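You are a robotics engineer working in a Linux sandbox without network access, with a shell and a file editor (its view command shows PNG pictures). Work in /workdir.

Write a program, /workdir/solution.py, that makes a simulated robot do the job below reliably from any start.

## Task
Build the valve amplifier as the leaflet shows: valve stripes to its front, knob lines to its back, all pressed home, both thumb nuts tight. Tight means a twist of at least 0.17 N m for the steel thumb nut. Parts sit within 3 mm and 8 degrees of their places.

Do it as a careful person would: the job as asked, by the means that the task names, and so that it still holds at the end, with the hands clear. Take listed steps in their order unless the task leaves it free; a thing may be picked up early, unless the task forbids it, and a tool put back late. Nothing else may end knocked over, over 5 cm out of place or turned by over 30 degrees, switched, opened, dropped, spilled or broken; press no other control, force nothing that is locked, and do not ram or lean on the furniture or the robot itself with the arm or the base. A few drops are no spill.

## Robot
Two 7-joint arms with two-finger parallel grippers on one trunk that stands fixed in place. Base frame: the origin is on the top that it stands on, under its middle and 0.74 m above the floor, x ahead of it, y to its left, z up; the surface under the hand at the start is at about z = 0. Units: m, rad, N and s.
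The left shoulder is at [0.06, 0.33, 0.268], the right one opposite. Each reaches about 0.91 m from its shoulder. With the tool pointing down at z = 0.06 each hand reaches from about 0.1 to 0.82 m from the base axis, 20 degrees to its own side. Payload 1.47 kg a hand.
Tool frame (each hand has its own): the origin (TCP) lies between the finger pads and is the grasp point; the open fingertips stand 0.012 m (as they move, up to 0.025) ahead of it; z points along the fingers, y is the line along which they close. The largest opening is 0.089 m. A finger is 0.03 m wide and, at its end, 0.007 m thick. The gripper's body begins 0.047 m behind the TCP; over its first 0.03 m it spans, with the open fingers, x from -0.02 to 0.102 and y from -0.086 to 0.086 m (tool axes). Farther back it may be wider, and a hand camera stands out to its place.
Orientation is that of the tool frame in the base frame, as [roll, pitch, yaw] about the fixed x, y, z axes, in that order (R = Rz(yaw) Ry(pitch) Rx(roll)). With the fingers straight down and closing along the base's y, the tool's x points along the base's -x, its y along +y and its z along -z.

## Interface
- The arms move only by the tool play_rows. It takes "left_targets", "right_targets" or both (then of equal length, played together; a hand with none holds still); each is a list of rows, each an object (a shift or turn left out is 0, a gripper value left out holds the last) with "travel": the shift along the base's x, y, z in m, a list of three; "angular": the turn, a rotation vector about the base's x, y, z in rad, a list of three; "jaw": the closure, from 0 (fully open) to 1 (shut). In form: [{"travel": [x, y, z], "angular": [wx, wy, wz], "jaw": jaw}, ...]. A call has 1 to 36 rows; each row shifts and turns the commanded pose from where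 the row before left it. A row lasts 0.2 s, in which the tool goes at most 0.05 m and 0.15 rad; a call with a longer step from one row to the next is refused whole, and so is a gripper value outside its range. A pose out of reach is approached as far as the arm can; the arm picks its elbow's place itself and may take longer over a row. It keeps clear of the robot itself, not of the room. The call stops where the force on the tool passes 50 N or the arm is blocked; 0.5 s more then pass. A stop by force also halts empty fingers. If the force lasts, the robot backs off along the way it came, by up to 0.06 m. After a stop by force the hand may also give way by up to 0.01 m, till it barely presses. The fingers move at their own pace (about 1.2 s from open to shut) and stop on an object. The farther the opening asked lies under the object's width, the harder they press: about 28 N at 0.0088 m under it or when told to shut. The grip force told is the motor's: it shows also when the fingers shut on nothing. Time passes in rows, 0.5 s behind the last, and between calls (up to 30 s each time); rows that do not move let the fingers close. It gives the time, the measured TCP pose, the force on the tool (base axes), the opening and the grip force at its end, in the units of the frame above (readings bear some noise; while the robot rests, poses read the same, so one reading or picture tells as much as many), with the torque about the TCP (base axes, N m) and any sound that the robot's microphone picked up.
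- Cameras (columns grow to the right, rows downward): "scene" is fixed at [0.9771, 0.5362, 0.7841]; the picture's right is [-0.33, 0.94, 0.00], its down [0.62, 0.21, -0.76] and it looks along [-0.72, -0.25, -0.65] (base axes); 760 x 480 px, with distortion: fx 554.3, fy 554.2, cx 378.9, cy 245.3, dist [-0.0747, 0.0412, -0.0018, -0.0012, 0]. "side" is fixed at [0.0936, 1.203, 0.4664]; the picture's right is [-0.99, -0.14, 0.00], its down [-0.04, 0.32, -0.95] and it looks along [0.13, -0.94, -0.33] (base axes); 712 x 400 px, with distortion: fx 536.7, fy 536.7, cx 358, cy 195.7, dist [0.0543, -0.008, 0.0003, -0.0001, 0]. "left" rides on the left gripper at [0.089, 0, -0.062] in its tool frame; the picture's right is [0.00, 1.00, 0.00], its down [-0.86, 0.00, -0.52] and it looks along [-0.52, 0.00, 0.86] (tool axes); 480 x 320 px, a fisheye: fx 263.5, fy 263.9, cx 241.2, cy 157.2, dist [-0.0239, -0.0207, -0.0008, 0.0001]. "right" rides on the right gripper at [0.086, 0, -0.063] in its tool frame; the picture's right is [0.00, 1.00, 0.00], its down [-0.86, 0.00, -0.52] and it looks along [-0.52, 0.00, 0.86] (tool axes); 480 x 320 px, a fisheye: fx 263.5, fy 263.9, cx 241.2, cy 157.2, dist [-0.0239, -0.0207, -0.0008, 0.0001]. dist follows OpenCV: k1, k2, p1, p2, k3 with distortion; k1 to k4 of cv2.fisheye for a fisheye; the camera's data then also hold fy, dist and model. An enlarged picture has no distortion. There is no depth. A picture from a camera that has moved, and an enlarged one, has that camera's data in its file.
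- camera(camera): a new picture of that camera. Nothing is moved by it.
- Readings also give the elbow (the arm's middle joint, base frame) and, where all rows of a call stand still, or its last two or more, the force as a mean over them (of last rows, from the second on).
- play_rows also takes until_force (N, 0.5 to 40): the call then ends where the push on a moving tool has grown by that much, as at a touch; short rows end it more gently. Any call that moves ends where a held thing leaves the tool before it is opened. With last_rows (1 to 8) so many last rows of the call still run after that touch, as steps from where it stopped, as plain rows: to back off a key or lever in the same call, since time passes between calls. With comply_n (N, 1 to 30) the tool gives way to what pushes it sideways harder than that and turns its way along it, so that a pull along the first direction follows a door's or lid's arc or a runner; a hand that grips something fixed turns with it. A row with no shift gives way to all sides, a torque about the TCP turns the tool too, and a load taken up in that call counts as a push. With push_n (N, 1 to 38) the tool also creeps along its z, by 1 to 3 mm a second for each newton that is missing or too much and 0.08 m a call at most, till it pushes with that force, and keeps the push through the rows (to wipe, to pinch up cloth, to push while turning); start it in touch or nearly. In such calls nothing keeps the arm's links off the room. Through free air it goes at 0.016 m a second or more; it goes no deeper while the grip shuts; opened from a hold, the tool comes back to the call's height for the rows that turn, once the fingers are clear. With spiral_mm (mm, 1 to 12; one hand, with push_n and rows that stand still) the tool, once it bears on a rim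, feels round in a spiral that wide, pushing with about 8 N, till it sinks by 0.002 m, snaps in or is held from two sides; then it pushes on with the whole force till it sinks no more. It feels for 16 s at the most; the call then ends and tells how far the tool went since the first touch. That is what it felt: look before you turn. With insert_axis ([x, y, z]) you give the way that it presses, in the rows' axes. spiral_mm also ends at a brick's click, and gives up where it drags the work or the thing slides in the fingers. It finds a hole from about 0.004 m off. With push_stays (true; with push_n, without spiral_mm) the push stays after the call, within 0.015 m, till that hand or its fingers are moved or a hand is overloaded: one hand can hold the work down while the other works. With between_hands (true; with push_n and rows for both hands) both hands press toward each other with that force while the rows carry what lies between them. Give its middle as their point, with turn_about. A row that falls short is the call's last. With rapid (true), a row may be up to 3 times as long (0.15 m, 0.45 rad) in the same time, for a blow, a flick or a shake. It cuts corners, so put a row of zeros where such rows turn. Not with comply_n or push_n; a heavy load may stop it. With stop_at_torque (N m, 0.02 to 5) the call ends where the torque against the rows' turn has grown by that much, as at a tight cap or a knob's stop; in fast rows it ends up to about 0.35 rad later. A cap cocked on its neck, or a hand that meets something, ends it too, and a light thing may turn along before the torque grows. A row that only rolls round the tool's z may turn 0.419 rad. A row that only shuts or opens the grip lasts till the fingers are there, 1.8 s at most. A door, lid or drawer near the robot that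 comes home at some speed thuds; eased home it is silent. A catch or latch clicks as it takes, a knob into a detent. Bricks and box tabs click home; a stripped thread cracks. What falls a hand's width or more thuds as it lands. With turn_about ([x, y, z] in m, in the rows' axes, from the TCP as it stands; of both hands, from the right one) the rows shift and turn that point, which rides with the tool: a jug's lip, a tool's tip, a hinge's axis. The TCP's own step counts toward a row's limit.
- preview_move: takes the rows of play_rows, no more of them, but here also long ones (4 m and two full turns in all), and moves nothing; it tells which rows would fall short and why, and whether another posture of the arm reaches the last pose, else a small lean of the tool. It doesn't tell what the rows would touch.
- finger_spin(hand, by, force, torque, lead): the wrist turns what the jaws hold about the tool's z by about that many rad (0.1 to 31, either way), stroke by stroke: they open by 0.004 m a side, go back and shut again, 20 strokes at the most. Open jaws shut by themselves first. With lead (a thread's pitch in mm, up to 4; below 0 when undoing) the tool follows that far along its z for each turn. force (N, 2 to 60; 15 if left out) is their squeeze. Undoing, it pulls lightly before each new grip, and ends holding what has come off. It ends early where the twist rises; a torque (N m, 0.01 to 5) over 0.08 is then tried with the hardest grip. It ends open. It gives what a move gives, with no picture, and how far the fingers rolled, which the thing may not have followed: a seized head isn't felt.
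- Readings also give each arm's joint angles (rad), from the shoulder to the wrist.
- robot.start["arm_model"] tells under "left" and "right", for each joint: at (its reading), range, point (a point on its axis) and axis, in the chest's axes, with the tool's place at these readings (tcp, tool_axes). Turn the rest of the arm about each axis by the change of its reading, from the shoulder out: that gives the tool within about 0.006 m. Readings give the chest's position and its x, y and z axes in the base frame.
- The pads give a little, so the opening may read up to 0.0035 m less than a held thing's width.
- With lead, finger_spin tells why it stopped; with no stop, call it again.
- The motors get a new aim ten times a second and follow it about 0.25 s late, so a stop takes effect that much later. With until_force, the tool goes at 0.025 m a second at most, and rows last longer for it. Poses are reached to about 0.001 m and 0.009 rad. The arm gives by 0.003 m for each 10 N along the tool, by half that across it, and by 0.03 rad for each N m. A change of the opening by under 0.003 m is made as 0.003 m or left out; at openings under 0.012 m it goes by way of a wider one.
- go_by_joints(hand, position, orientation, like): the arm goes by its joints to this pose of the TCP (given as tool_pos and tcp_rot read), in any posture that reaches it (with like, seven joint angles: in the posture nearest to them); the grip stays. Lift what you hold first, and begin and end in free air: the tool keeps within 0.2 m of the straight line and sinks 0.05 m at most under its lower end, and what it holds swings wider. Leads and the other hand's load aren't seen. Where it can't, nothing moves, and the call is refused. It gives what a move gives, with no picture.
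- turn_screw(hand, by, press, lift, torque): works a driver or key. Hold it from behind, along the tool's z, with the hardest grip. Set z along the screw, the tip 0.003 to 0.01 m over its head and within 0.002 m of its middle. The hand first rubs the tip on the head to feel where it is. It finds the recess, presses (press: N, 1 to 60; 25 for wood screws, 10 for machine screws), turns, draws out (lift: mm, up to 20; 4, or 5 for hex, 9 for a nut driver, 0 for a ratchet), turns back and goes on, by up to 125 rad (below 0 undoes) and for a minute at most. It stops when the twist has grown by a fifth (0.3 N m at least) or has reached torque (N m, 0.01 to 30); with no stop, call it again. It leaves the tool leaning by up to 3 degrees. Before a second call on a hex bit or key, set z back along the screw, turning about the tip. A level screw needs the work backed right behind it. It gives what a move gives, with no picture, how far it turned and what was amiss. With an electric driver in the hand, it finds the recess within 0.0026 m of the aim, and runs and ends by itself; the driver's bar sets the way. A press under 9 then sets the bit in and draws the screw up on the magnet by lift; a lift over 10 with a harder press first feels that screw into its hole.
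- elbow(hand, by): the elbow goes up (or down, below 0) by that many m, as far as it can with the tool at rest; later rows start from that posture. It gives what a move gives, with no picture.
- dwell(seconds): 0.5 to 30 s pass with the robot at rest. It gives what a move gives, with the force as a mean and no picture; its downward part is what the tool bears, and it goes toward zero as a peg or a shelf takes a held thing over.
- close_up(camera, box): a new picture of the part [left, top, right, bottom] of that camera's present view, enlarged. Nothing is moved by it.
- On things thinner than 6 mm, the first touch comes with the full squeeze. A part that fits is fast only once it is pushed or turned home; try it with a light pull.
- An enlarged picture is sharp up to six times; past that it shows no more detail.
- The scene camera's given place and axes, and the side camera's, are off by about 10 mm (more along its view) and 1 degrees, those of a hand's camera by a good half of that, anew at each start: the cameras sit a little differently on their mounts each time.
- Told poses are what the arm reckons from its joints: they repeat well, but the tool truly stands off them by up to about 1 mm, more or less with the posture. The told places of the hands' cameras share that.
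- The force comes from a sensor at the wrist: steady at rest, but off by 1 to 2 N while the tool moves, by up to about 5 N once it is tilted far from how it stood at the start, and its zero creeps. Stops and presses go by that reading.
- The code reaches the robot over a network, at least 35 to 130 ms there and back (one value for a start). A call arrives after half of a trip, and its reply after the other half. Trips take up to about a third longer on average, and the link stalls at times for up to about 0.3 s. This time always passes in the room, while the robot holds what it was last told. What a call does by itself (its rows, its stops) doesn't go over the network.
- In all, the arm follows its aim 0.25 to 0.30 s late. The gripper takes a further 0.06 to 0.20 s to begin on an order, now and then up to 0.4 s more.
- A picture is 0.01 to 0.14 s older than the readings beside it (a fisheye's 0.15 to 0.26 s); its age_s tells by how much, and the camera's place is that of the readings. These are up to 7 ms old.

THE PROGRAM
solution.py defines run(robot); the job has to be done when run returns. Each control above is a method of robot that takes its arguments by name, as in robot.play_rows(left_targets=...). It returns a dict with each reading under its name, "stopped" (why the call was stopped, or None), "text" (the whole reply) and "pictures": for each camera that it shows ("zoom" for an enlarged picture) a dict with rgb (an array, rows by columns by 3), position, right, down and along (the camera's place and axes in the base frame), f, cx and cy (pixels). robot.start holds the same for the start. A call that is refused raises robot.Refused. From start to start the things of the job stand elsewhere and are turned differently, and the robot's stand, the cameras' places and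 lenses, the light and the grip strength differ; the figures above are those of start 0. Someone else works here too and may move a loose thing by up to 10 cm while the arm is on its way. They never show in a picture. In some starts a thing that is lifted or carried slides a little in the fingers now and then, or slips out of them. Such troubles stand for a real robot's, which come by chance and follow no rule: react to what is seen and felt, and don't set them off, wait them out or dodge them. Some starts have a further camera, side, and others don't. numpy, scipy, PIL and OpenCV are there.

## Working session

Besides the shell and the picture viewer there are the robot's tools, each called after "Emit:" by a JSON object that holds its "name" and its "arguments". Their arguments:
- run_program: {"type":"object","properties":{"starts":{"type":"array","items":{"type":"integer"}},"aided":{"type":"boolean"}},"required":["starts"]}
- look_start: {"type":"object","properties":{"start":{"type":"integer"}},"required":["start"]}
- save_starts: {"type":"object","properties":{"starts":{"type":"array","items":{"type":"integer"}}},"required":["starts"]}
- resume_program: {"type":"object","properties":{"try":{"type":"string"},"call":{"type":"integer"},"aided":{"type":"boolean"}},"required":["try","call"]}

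Start 0 reads:
time_s: 0.0
left_tool_pos: [0.1056, 0.7274, 0.2698]
left_tcp_rot: [-3.14, 0.0, 3.14]
left_wrist_force: [0.0, 0.0, 0.0]
left_wrist_torque: [0.0, 0.0, 0.0]
left_gripper_width: 0.0888
left_finger_force: 0.0
left_joint angles: [-1.442, -0.257, -0.014, 2.187, -0.003, 1.213, 1.688]
left_elbow: [0.0561, 0.307, 0.565]
right_tool_pos: [0.4628, 0.0071, 0.3004]
right_tcp_rot: [3.141, 0.0, 3.141]
right_wrist_force: [0.0, 0.0, 0.0]
right_wrist_torque: [0.0, 0.0, 0.0]
right_gripper_width: 0.0888
right_finger_force: 0.1
right_joint angles: [0.494, 0.162, 0.223, 1.639, -0.037, 1.344, -2.417]
right_elbow: [0.141, -0.2729, 0.549]
chest position: [-0.0, -0.0001, 0.2681]
chest axes: [[1.0, -0.0002, 0.0], [0.0002, 1.0, 0.0], [0.0, 0.0, 1.0]]
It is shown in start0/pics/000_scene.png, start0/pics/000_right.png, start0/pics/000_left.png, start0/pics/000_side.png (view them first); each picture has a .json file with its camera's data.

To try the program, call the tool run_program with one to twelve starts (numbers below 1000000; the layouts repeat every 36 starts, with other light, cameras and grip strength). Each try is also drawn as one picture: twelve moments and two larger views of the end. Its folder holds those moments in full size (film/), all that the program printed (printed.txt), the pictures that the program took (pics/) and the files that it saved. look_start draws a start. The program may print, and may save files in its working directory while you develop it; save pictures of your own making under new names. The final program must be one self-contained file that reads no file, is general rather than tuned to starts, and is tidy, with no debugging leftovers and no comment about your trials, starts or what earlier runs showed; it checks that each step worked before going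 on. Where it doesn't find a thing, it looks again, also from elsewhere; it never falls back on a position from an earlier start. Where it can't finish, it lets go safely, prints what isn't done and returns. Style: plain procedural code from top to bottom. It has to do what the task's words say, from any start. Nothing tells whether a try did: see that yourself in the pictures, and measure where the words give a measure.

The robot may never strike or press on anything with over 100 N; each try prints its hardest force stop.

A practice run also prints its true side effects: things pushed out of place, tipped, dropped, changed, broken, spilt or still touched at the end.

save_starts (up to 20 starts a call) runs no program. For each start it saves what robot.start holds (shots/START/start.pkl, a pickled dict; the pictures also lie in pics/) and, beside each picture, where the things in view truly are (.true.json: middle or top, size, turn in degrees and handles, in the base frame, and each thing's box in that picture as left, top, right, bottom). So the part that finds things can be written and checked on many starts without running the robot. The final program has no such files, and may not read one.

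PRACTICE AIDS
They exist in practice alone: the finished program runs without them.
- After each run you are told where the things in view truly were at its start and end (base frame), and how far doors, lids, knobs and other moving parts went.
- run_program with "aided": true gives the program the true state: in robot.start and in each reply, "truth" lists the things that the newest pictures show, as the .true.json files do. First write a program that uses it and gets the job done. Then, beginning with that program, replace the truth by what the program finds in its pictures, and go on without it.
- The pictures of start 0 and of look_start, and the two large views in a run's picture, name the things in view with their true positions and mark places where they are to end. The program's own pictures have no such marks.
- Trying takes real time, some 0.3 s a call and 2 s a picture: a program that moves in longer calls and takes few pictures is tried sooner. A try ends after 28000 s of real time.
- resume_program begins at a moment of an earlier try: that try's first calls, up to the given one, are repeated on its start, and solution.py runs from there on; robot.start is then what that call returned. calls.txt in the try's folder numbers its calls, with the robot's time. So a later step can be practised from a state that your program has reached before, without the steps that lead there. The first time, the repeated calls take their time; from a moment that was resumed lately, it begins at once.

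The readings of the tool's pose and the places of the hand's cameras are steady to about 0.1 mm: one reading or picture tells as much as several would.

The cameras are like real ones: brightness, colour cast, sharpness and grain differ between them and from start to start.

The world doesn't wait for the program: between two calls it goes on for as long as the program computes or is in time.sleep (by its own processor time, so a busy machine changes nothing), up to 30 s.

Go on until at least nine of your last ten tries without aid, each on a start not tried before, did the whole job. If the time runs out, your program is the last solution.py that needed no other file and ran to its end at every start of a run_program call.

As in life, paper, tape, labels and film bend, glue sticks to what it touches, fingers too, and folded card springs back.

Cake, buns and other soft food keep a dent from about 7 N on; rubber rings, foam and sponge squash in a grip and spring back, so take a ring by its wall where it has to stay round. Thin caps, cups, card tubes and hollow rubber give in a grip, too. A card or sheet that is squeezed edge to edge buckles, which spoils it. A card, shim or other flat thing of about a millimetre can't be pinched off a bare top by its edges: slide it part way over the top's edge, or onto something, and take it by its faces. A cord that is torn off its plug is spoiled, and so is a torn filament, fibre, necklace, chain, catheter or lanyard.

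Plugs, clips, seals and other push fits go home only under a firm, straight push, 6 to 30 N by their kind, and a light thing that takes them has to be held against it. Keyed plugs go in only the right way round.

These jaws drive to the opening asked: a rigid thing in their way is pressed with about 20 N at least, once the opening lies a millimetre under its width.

```bash
cd /workdir; ls -laR . | head -50; cat start0/pics/*.json; nproc; python3 -c "import cv2, scipy, numpy; print(cv2.__version__, scipy.__version__, numpy.__version__)"
```

```text
.:
total 16
drwxr-xr-x  4 agent agent 4096 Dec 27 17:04 .
drwxr-xr-x 22 root  root  4096 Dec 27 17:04 ..
drwxr-xr-x  2 agent agent 4096 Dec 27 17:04 pics
drwxr-xr-x  3 agent agent 4096 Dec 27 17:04 start0

./pics:
total 8
drwxr-xr-x 2 agent agent 4096 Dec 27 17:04 .
drwxr-xr-x 4 agent agent 4096 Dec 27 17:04 ..

./start0:
total 12
drwxr-xr-x 3 agent agent 4096 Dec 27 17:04 .
drwxr-xr-x 4 agent agent 4096 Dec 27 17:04 ..
drwxr-xr-x 2 agent agent 4096 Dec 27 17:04 pics

./start0/pics:
total 1380
drwxr-xr-x 2 agent agent   4096 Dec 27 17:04 .
drwxr-xr-x 3 agent agent   4096 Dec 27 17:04 ..
-rw-r--r-- 1 agent agent    271 Jan  1  1970 000_left.json
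-rw-r--r-- 1 agent agent 240411 Jan  1  1970 000_left.png
-rw-r--r-- 1 agent agent    274 Jan  1  1970 000_right.json
-rw-r--r-- 1 agent agent 231395 Jan  1  1970 000_right.png
-rw-r--r-- 1 agent agent    276 Jan  1  1970 000_scene.json
-rw-r--r-- 1 agent agent 552546 Jan  1  1970 000_scene.png
-rw-r--r-- 1 agent agent    274 Jan  1  1970 000_side.json
-rw-r--r-- 1 agent agent 360097 Jan  1  1970 000_side.png
{"position": [0.0163, 0.7282, 0.3306], "right": [0.0012, 1.0, -0.0021], "down": [0.8556, 0.0, 0.5177], "along": [0.5176, -0.0025, -0.8556], "f": 263.5, "cx": 241.2, "cy": 157.2, "fy": 263.9, "dist": [-0.0239, -0.0207, -0.0008, 0.0001], "model": "fisheye", "age_s": 0.213}{"position": [0.3771, 0.008, 0.3642], "right": [0.0009, 1.0, -0.0003], "down": [0.8556, -0.0006, 0.5176], "along": [0.5176, -0.0008, -0.8556], "f": 263.5, "cx": 241.2, "cy": 157.2, "fy": 263.9, "dist": [-0.0239, -0.0207, -0.0008, 0.0001], "model": "fisheye", "age_s": 0.244}{"position": [0.9771, 0.5362, 0.7841], "right": [-0.327, 0.945, 0.0], "down": [0.6167, 0.2134, -0.7577], "along": [-0.7161, -0.2477, -0.6526], "f": 554.3, "cx": 378.9, "cy": 245.3, "fy": 554.2, "dist": [-0.0747, 0.0412, -0.0018, -0.0012, 0], "model": "radial", "age_s": 0.028}{"position": [0.0936, 1.203, 0.4664], "right": [-0.9904, -0.1381, 0.0], "down": [-0.045, 0.323, -0.9453], "along": [0.1305, -0.9363, -0.3261], "f": 536.7, "cx": 358.0, "cy": 195.7, "fy": 536.7, "dist": [0.0543, -0.008, 0.0003, -0.0001, 0], "model": "radial", "age_s": 0.024}2
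4.12.0 1.16.1 2.3.5
```

View /workdir/start0/pics/000_scene.png

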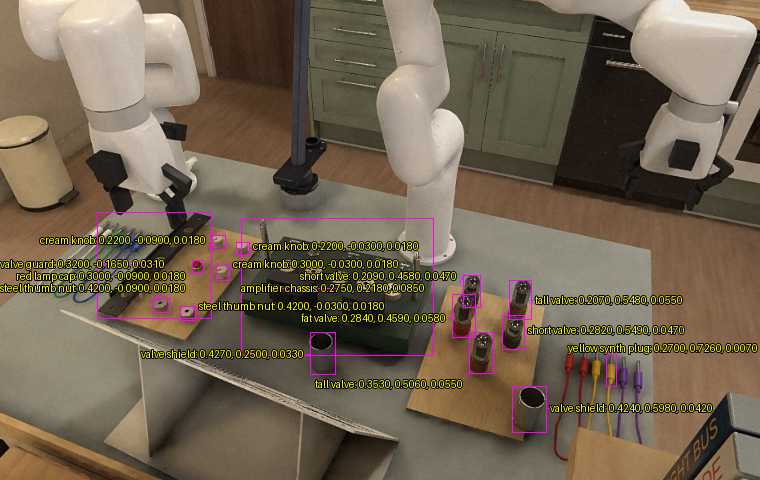

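View /workdir/start0/pics/000_right.png

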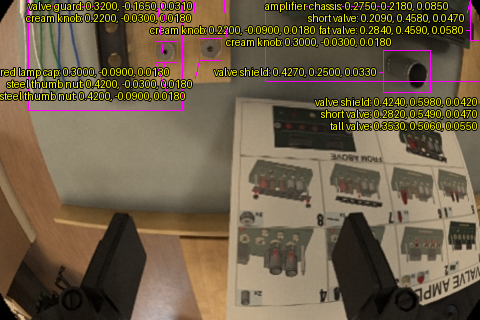

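View /workdir/start0/pics/000_left.png

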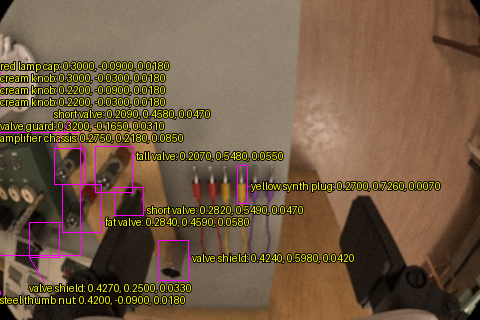

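View /workdir/start0/pics/000_side.png

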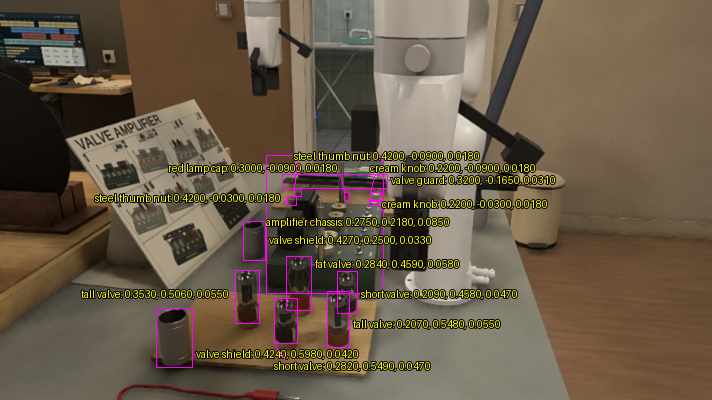

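Emit:
{"name": "save_starts", "arguments": {"starts": [0,1,2,3,4,5,6,7,8,9,10,11,12,13,14,15,16,17,18,19]}}

```text
shots/0: start.pkl, pics/000_scene.true.json, pics/000_right.true.json, pics/000_left.true.json, pics/000_side.true.json
shots/1: start.pkl, pics/000_scene.true.json, pics/000_right.true.json, pics/000_left.true.json, pics/000_side.true.json
shots/2: start.pkl, pics/000_scene.true.json, pics/000_right.true.json, pics/000_left.true.json, pics/000_side.true.json
shots/3: start.pkl, pics/000_scene.true.json, pics/000_right.true.json, pics/000_left.true.json, pics/000_side.true.json
shots/4: start.pkl, pics/000_scene.true.json, pics/000_right.true.json, pics/000_left.true.json, pics/000_side.true.json
shots/5: start.pkl, pics/000_scene.true.json, pics/000_right.true.json, pics/000_left.true.json, pics/000_side.true.json
shots/6: start.pkl, pics/000_scene.true.json, pics/000_right.true.json, pics/000_left.true.json, pics/000_side.true.json
shots/7: start.pkl, pics/000_scene.true.json, pics/000_right.true.json, pics/000_left.true.json, pics/000_side.true.json
shots/8: start.pkl, pics/000_scene.true.json, pics/000_right.true.json, pics/000_left.true.json, pics/000_side.true.json
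shots/9: start.pkl, pics/000_scene.true.json, pics/000_right.true.json, pics/000_left.true.json, pics/000_side.true.json
shots/10: start.pkl, pics/000_scene.true.json, pics/000_right.true.json, pics/000_left.true.json, pics/000_side.true.json
shots/11: start.pkl, pics/000_scene.true.json, pics/000_right.true.json, pics/000_left.true.json, pics/000_side.true.json
shots/12: start.pkl, pics/000_scene.true.json, pics/000_right.true.json, pics/000_left.true.json, pics/000_side.true.json
shots/13: start.pkl, pics/000_scene.true.json, pics/000_right.true.json, pics/000_left.true.json, pics/000_side.true.json
shots/14: start.pkl, pics/000_scene.true.json, pics/000_right.true.json, pics/000_left.true.json, pics/000_side.true.json
shots/15: start.pkl, pics/000_scene.true.json, pics/000_right.true.json, pics/000_left.true.json, pics/000_side.true.json
shots/16: start.pkl, pics/000_scene.true.json, pics/000_right.true.json, pics/000_left.true.json, pics/000_side.true.json
shots/17: start.pkl, pics/000_scene.true.json, pics/000_right.true.json, pics/000_left.true.json, pics/000_side.true.json
shots/18: start.pkl, pics/000_scene.true.json, pics/000_right.true.json, pics/000_left.true.json, pics/000_side.true.json
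shots/19: start.pkl, pics/000_scene.true.json, pics/000_right.true.json, pics/000_left.true.json, pics/000_side.true.json
```

```bash
cd /workdir; ls shots shots/0 shots/0/pics; cat shots/0/pics/000_scene.true.json; python3 -c "
import pickle
d=pickle.load(open('shots/0/start.pkl','rb'))
for k,v in d.items():
    if k=='pictures':
        for c,p in v.items(): print(c,{a:(b if a!='rgb' else b.shape) for a,b in p.items()})
    else: print(k,v)
"
```

```text
shots:
0
1
10
11
12
13
14
15
16
17
18
19
2
3
4
5
6
7
8
9

shots/0:
pics
start.pkl

shots/0/pics:
000_left.json
000_left.png
000_left.true.json
000_right.json
000_right.png
000_right.true.json
000_scene.json
000_scene.png
000_scene.true.json
000_side.json
000_side.png
000_side.true.json
{"time_s": 0.0, "things": [{"name": "amplifier chassis", "centre": [0.275, 0.218, 0.085], "size": [0.32, 0.19, 0.169], "yaw": -88.0, "tilt": 0, "foot_top_z": [0.0, 0.169], "box": [241, 218, 433, 355]}, {"name": "valve shield", "centre": [0.424, 0.598, 0.042], "size": [0.039, 0.039, 0.066], "yaw": -110.0, "tilt": 0, "foot_top_z": [0.009, 0.075], "box": [512, 386, 546, 432]}, {"name": "valve shield", "centre": [0.427, 0.25, 0.033], "size": [0.039, 0.039, 0.066], "yaw": 56.0, "tilt": 0, "foot_top_z": [0.0, 0.066], "box": [310, 332, 335, 374]}, {"name": "valve guard", "centre": [0.32, -0.165, 0.031], "size": [0.32, 0.044, 0.012], "yaw": 0.0, "tilt": 0, "foot_top_z": [0.025, 0.037], "box": [97, 212, 211, 318]}, {"name": "short valve", "centre": [0.209, 0.458, 0.047], "size": [0.032, 0.032, 0.074], "yaw": -64.0, "tilt": 0, "foot_top_z": [0.01, 0.084], "box": [463, 275, 480, 307]}, {"name": "short valve", "centre": [0.282, 0.549, 0.047], "size": [0.032, 0.032, 0.074], "yaw": -119.0, "tilt": 0, "foot_top_z": [0.01, 0.084], "box": [502, 315, 524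, 349]}, {"name": "tall valve", "centre": [0.207, 0.548, 0.055], "size": [0.032, 0.032, 0.09], "yaw": -79.0, "tilt": 0, "foot_top_z": [0.01, 0.1], "box": [509, 280, 531, 319]}, {"name": "tall valve", "centre": [0.353, 0.506, 0.055], "size": [0.032, 0.032, 0.09], "yaw": -104.0, "tilt": 0, "foot_top_z": [0.01, 0.1], "box": [469, 332, 493, 373]}, {"name": "fat valve", "centre": [0.284, 0.459, 0.058], "size": [0.038, 0.038, 0.096], "yaw": -54.0, "tilt": 0, "foot_top_z": [0.01, 0.106], "box": [452, 294, 475, 337]}, {"name": "cream knob", "centre": [0.22, -0.03, 0.018], "size": [0.027, 0.027, 0.018], "yaw": -60.0, "tilt": 0, "foot_top_z": [0.009, 0.027], "box": [236, 242, 249, 255]}, {"name": "cream knob", "centre": [0.22, -0.09, 0.018], "size": [0.027, 0.027, 0.018], "yaw": -110.0, "tilt": 0, "foot_top_z": [0.009, 0.027], "box": [212, 235, 225, 249]}, {"name": "cream knob", "centre": [0.3, -0.03, 0.018], "size": [0.027, 0.027, 0.018], "yaw": -130.0, "tilt": 0, "foot_top_z": [0.009, 0.027], "box": [216, 265, 229, 280]}, {"name": "red lamp cap", "centre": [0.3, -0.09, 0.018], "size": [0.021, 0.021, 0.018], "yaw": -90.0, "tilt": 0, "foot_top_z": [0.009, 0.027], "box": [192, 260, 203, 272]}, {"name": "steel thumb nut", "centre": [0.42, -0.03, 0.018], "size": [0.025, 0.025, 0.017], "yaw": -90.0, "tilt": 0, "foot_top_z": [0.009, 0.026], "box": [180, 306, 195, 320]}, {"name": "steel thumb nut", "centre": [0.42, -0.09, 0.018], "size": [0.025, 0.025, 0.017], "yaw": -90.0, "tilt": 0, "foot_top_z": [0.009, 0.026], "box": [153, 298, 169, 312]}, {"name": "yellow synth plug", "centre": [0.27, 0.726, 0.007], "size": [0.014, 0.014, 0.07], "yaw": -90.0, "tilt": 90, "foot_top_z": [0.0, 0.014], "box": [606, 354, 616, 386]}]}stopped None
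text time_s: 0.0
left_tool_pos: [0.1056, 0.7274, 0.2698]
left_tcp_rot: [-3.14, 0.0, 3.14]
left_wrist_force: [0.0, 0.0, 0.0]
left_wrist_torque: [0.0, 0.0, 0.0]
left_gripper_width: 0.0888
left_finger_force: 0.0
left_joint angles: [-1.442, -0.257, -0.014, 2.187, -0.003, 1.213, 1.688]
left_elbow: [0.0561, 0.307, 0.565]
right_tool_pos: [0.4628, 0.0071, 0.3004]
right_tcp_rot: [3.141, 0.0, 3.141]
right_wrist_force: [0.0, 0.0, 0.0]
right_wrist_torque: [0.0, 0.0, 0.0]
right_gripper_width: 0.0888
right_finger_force: 0.1
right_joint angles: [0.494, 0.162, 0.223, 1.639, -0.037, 1.344, -2.417]
right_elbow: [0.141, -0.2729, 0.549]
chest position: [-0.0, -0.0001, 0.2681]
chest axes: [[1.0, -0.0002, 0.0], [0.0002, 1.0, 0.0], [0.0, 0.0, 1.0]]
time_s 0.0
left_tool_pos [0.1056, 0.7274, 0.2698]
left_tcp_rot [-3.14, 0.0, 3.14]
left_wrist_force [0.0, 0.0, 0.0]
left_wrist_torque [0.0, 0.0, 0.0]
left_gripper_width 0.0888
left_finger_force 0.0
left_joint angles [-1.442, -0.257, -0.014, 2.187, -0.003, 1.213, 1.688]
left_elbow [0.0561, 0.307, 0.565]
right_tool_pos [0.4628, 0.0071, 0.3004]
right_tcp_rot [3.141, 0.0, 3.141]
right_wrist_force [0.0, 0.0, 0.0]
right_wrist_torque [0.0, 0.0, 0.0]
right_gripper_width 0.0888
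right_finger_force 0.1
right_joint angles [0.494, 0.162, 0.223, 1.639, -0.037, 1.344, -2.417]
right_elbow [0.141, -0.2729, 0.549]
chest position [-0.0, -0.0001, 0.2681]
chest axes [[1.0, -0.0002, 0.0], [0.0002, 1.0, 0.0], [0.0, 0.0, 1.0]]
scene {'position': array([0.9771, 0.5362, 0.7841]), 'right': array([-0.327,  0.945,  0.   ]), 'down': array([ 0.6167,  0.2134, -0.7577]), 'along': array([-0.7161, -0.2477, -0.6526]), 'f': 554.3, 'cx': 378.9, 'cy': 245.3, 'fy': 554.2, 'dist': array([-0.0747,  0.0412, -0.0018, -0.0012,  0.    ]), 'model': 'radial', 'age_s': 0.028, 'rgb': (480, 760, 3)}
right {'position': array([0.3771, 0.008 , 0.3642]), 'right': array([ 9.e-04,  1.e+00, -3.e-04]), 'down': array([ 8.556e-01, -6.000e-04,  5.176e-01]), 'along': array([ 5.176e-01, -8.000e-04, -8.556e-01]), 'f': 263.5, 'cx': 241.2, 'cy': 157.2, 'fy': 263.9, 'dist': array([-0.0239, -0.0207, -0.0008,  0.0001]), 'model': 'fisheye', 'age_s': 0.244, 'rgb': (320, 480, 3)}
left {'position': array([0.0163, 0.7282, 0.3306]), 'right': array([ 0.0012,  1.    , -0.0021]), 'down': array([0.8556, 0.    , 0.5177]), 'along': array([ 0.5176, -0.0025, -0.8556]), 'f': 263.5, 'cx': 241.2, 'cy': 157.2, 'fy': 263.9, 'dist': array([-0.0239, -0.0207, -0.0008,  0.0001]), 'model': 'fisheye', 'age_s': 0.213, 'rgb': (320, 480, 3)}
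side {'position': array([0.0936, 1.203 , 0.4664]), 'right': array([-0.9904, -0.1381,  0.    ]), 'down': array([-0.045 ,  0.323 , -0.9453]), 'along': array([ 0.1305, -0.9363, -0.3261]), 'f': 536.7, 'cx': 358.0, 'cy': 195.7, 'fy': 536.7, 'dist': array([ 0.0543, -0.008 ,  0.0003, -0.0001,  0.    ]), 'model': 'radial', 'age_s': 0.024, 'rgb': (400, 712, 3)}
arm_model {'left': {'at': [-1.44112, -0.25569, -0.01466, 2.18672, -0.00384, 1.21231, 1.68704], 'range': [[-3.05433, 3.05433], [-2.02458, 2.05949], [-3.05433, 3.05433], [-0.05236, 3.15905], [-3.05433, 3.05433], [-1.65806, 3.10669], [-3.05433, 3.05433]], 'point': [[0.06, 0.33, 0.0], [0.06, 0.33, 0.0], [0.0504, 0.2565, 0.2835], [0.0562, 0.307, 0.2968], [0.0965, 0.6525, 0.2486], [0.0965, 0.6525, 0.2486], [0.1054, 0.7278, 0.1515]], 'axis': [[0.0, 0.0, -1.0], [-0.9916, 0.1294, 0.0], [0.0327, 0.2509, -0.9675], [-0.9933, 0.1153, -0.0037], [-0.1092, -0.9294, 0.3524], [-0.9932, 0.1167, -0.0001], [0.0001, 0.0016, 1.0]], 'slides': [False, False, False, False, False, False, False], 'tcp': [0.1054, 0.7275, 0.0017], 'tool_axes': [[-1.0, 0.0007, 0.0001], [0.0007, 1.0, -0.0016], [-0.0001, -0.0016, -1.0]]}, 'right': {'at': [0.49393, 0.16232, 0.22393, 1.63956, -0.03683, 1.3439, -2.41798], 'range': [[-3.05433, 3.05433], [-2.02458, 2.05949], [-3.05433, 3.05433], [-0.05236, 3.15905], [-3.05433, 3.05433], [-1.65806, 3.10669], [-3.05433, 3.05433]], 'point': [[0.06, -0.33, 0.0], [0.06, -0.33, 0.0], [0.1017, -0.3075, 0.2892], [0.1407, -0.2733, 0.2809], [0.4058, -0.0431, 0.2793], [0.4058, -0.0431, 0.2793], [0.4628, 0.0072, 0.1823]], 'axis': [[0.0, 0.0, 1.0], [-0.4741, 0.8805, 0.0], [0.1424, 0.0766, 0.9868], [-0.6552, 0.7546, 0.0359], [0.7304, 0.6449, -0.225], [-0.6618, 0.7497, 0.0001], [-0.0001, 0.0, -1.0]], 'slides': [False, False, False, False, False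, False, False], 'tcp': [0.4627, 0.0072, 0.0325], 'tool_axes': [[-1.0, 0.0003, 0.0001], [0.0003, 1.0, 0.0], [-0.0001, 0.0, -1.0]]}}
```

Emit:
{"name": "save_starts", "arguments": {"starts": [20,21,22,23,24,25,26,27,28,29,30,31,32,33,34,35]}}

```text
shots/20: start.pkl, pics/000_scene.true.json, pics/000_right.true.json, pics/000_left.true.json, pics/000_side.true.json
shots/21: start.pkl, pics/000_scene.true.json, pics/000_right.true.json, pics/000_left.true.json, pics/000_side.true.json
shots/22: start.pkl, pics/000_scene.true.json, pics/000_right.true.json, pics/000_left.true.json, pics/000_side.true.json
shots/23: start.pkl, pics/000_scene.true.json, pics/000_right.true.json, pics/000_left.true.json, pics/000_side.true.json
shots/24: start.pkl, pics/000_scene.true.json, pics/000_right.true.json, pics/000_left.true.json, pics/000_side.true.json
shots/25: start.pkl, pics/000_scene.true.json, pics/000_right.true.json, pics/000_left.true.json, pics/000_side.true.json
shots/26: start.pkl, pics/000_scene.true.json, pics/000_right.true.json, pics/000_left.true.json, pics/000_side.true.json
shots/27: start.pkl, pics/000_scene.true.json, pics/000_right.true.json, pics/000_left.true.json, pics/000_side.true.json
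shots/28: start.pkl, pics/000_scene.true.json, pics/000_right.true.json, pics/000_left.true.json, pics/000_side.true.json
shots/29: start.pkl, pics/000_scene.true.json, pics/000_right.true.json, pics/000_left.true.json, pics/000_side.true.json
shots/30: start.pkl, pics/000_scene.true.json, pics/000_right.true.json, pics/000_left.true.json, pics/000_side.true.json
shots/31: start.pkl, pics/000_scene.true.json, pics/000_right.true.json, pics/000_left.true.json, pics/000_side.true.json
shots/32: start.pkl, pics/000_scene.true.json, pics/000_right.true.json, pics/000_left.true.json, pics/000_side.true.json
shots/33: start.pkl, pics/000_scene.true.json, pics/000_right.true.json, pics/000_left.true.json, pics/000_side.true.json
shots/34: start.pkl, pics/000_scene.true.json, pics/000_right.true.json, pics/000_left.true.json, pics/000_side.true.json
shots/35: start.pkl, pics/000_scene.true.json, pics/000_right.true.json, pics/000_left.true.json, pics/000_side.true.json
```

```bash
cd /workdir; mkdir -p v; cat > tab.py <<'E'
import pickle,json,glob
for s in range(36):
    d=pickle.load(open(f'shots/{s}/start.pkl','rb'))
    th={}
    T=json.load(open(f'shots/{s}/pics/000_scene.true.json'))['things']
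    print(s,list(d['pictures']),d['left_tool_pos'],d['right_tool_pos'],d['chest position'], d['pictures']['scene']['position'],d['pictures']['scene']['rgb'].shape)
    print('   ',' | '.join(f"{t['name'].split()[0][:5]+t['name'].split()[-1][:3]} {t['centre'][0]:.3f},{t['centre'][1]:.3f},{t['yaw']:.0f}" for t in T))
E
python3 tab.py | cut -c1-520 | head -40
python3 -c "
import pickle,cv2,numpy as np
ims=[]
for s in range(12):
    d=pickle.load(open(f'shots/{s}/start.pkl','rb'))
    ims.append(cv2.resize(d['pictures']['scene']['rgb'][:,:,::-1],(633,400)))
cv2.imwrite('v/a.png',np.vstack([np.hstack(ims[i*3:i*3+3]) for i in range(4)]))
"
```

```text
0 ['scene', 'right', 'left', 'side'] [0.1056, 0.7274, 0.2698] [0.4628, 0.0071, 0.3004] [-0.0, -0.0001, 0.2681] [0.9771 0.5362 0.7841] (480, 760, 3)
    amplicha 0.275,0.218,-88 | valveshi 0.424,0.598,-110 | valveshi 0.427,0.250,56 | valvegua 0.320,-0.165,0 | shortval 0.209,0.458,-64 | shortval 0.282,0.549,-119 | tallval 0.207,0.548,-79 | tallval 0.353,0.506,-104 | fatval 0.284,0.459,-54 | creamkno 0.220,-0.030,-60 | creamkno 0.220,-0.090,-110 | creamkno 0.300,-0.030,-130 | redcap 0.300,-0.090,-90 | steelnut 0.420,-0.030,-90 | steelnut 0.420,-0.090,-90 | yelloplu 0.270,0.726,-90
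1 ['scene', 'right', 'left', 'side'] [0.3841, 0.3628, 0.3382] [0.4626, 0.0167, 0.3043] [0.0, 0.0, 0.2681] [-0.0834 -0.2162  0.9408] (480, 760, 3)
    amplicha 0.279,0.208,-100 | valveshi 0.392,0.591,-49 | valveshi 0.533,0.504,15 | valvegua 0.320,-0.165,0 | shortval 0.215,0.455,-65 | shortval 0.290,0.545,-120 | tallval 0.215,0.545,-80 | tallval 0.360,0.500,-105 | fatval 0.290,0.455,-55 | creamkno 0.220,-0.030,-60 | creamkno 0.220,-0.090,-110 | creamkno 0.300,-0.030,-130 | redcap 0.300,-0.090,-90 | steelnut 0.420,-0.030,-90 | steelnut 0.420,-0.090,-90 | amplilea 0.602,0.193,-88
2 ['scene', 'right', 'left', 'side'] [0.3187, 0.3357, 0.3667] [0.4633, -0.0166, 0.3537] [0.0002, -0.0001, 0.2681] [0.9351 0.3377 0.7711] (480, 760, 3)
    amplicha 0.304,0.204,-91 | valveshi 0.511,0.518,89 | valveshi 0.444,0.326,-165 | valvegua 0.315,-0.152,2 | shortval 0.215,0.455,-65 | shortval 0.290,0.545,-120 | tallval 0.215,0.545,-80 | tallval 0.360,0.500,-105 | fatval 0.290,0.455,-55 | creamkno 0.210,-0.021,-58 | creamkno 0.208,-0.099,-152 | creamkno 0.290,-0.018,-128 | redcap 0.292,-0.078,-88 | steelnut 0.410,-0.014,-88 | steelnut 0.412,-0.074,-88 | amplilea 0.590,0.210,-88
3 ['scene', 'right', 'left', 'side'] [0.4678, 0.346, 0.2905] [0.4626, -0.0062, 0.3092] [0.0001, -0.0001, 0.2682] [0.0964 0.9068 0.7798] (480, 760, 3)
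    amplicha 0.314,0.190,-81 | valveshi 0.462,0.575,-76 | valveshi 0.439,0.427,-114 | valvegua 0.370,-0.165,0 | shortval 0.265,0.455,-65 | shortval 0.340,0.545,-120 | tallval 0.265,0.545,-80 | tallval 0.410,0.500,-105 | fatval 0.340,0.455,-55 | creamkno 0.270,-0.030,-60 | creamkno 0.252,-0.110,14 | creamkno 0.350,-0.030,-130 | redcap 0.350,-0.090,-90 | steelnut 0.470,-0.030,-90 | steelnut 0.470,-0.090,-90 | amplilea 0.645,0.186,-93
4 ['scene', 'right', 'left', 'side'] [0.3947, 0.4128, 0.2747] [0.511, -0.0371, 0.2825] [0.0, -0.0, 0.268] [ 0.4166 -0.3652  0.9031] (480, 760, 3)
    amplicha 0.281,0.214,-95 | valveshi 0.387,0.568,88 | valveshi 0.507,0.511,-93 | valvegua 0.315,-0.168,0 | shortval 0.209,0.451,-65 | shortval 0.285,0.540,-120 | tallval 0.210,0.541,-80 | tallval 0.355,0.495,-105 | fatval 0.284,0.450,-55 | creamkno 0.216,-0.033,-60 | creamkno 0.215,-0.093,-110 | creamkno 0.296,-0.033,-130 | redcap 0.295,-0.093,-90 | steelnut 0.401,-0.019,-126 | steelnut 0.399,-0.103,4 | valveboa 0.315,0.495,-90
5 ['scene', 'right', 'left', 'side'] [0.4628, 0.0007, 0.3732] [0.4059, -0.4946, 0.279] [0.0002, 0.0, 0.2679] [0.0978 0.7478 0.711 ] (480, 760, 3)Traceback (most recent call last):
  File "/workdir/tab.py", line 7, in <module>
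    print('   ',' | '.join(f"{t['name'].split()[0][:5]+t['name'].split()[-1][:3]} {t['centre'][0]:.3f},{t['centre'][1]:.3f},{t['yaw']:.0f}" for t in T))
                ~~~~~~~~~~^^^^^^^^^^^^^^^^^^^^^^^^^^^^^^^^^^^^^^^^^^^^^^^^^^^^^^^^^^^^^^^^^^^^^^^^^^^^^^^^^^^^^^^^^^^^^^^^^^^^^^^^^^^^^^^^^^^^^^^^^^^^^
  File "/workdir/tab.py", line 7, in <genexpr>
    print('   ',' | '.join(f"{t['name'].split()[0][:5]+t['name'].split()[-1][:3]} {t['centre'][0]:.3f},{t['centre'][1]:.3f},{t['yaw']:.0f}" for t in T))
                                                                                                                             ~^^^^^^^
KeyError: 'yaw'
```

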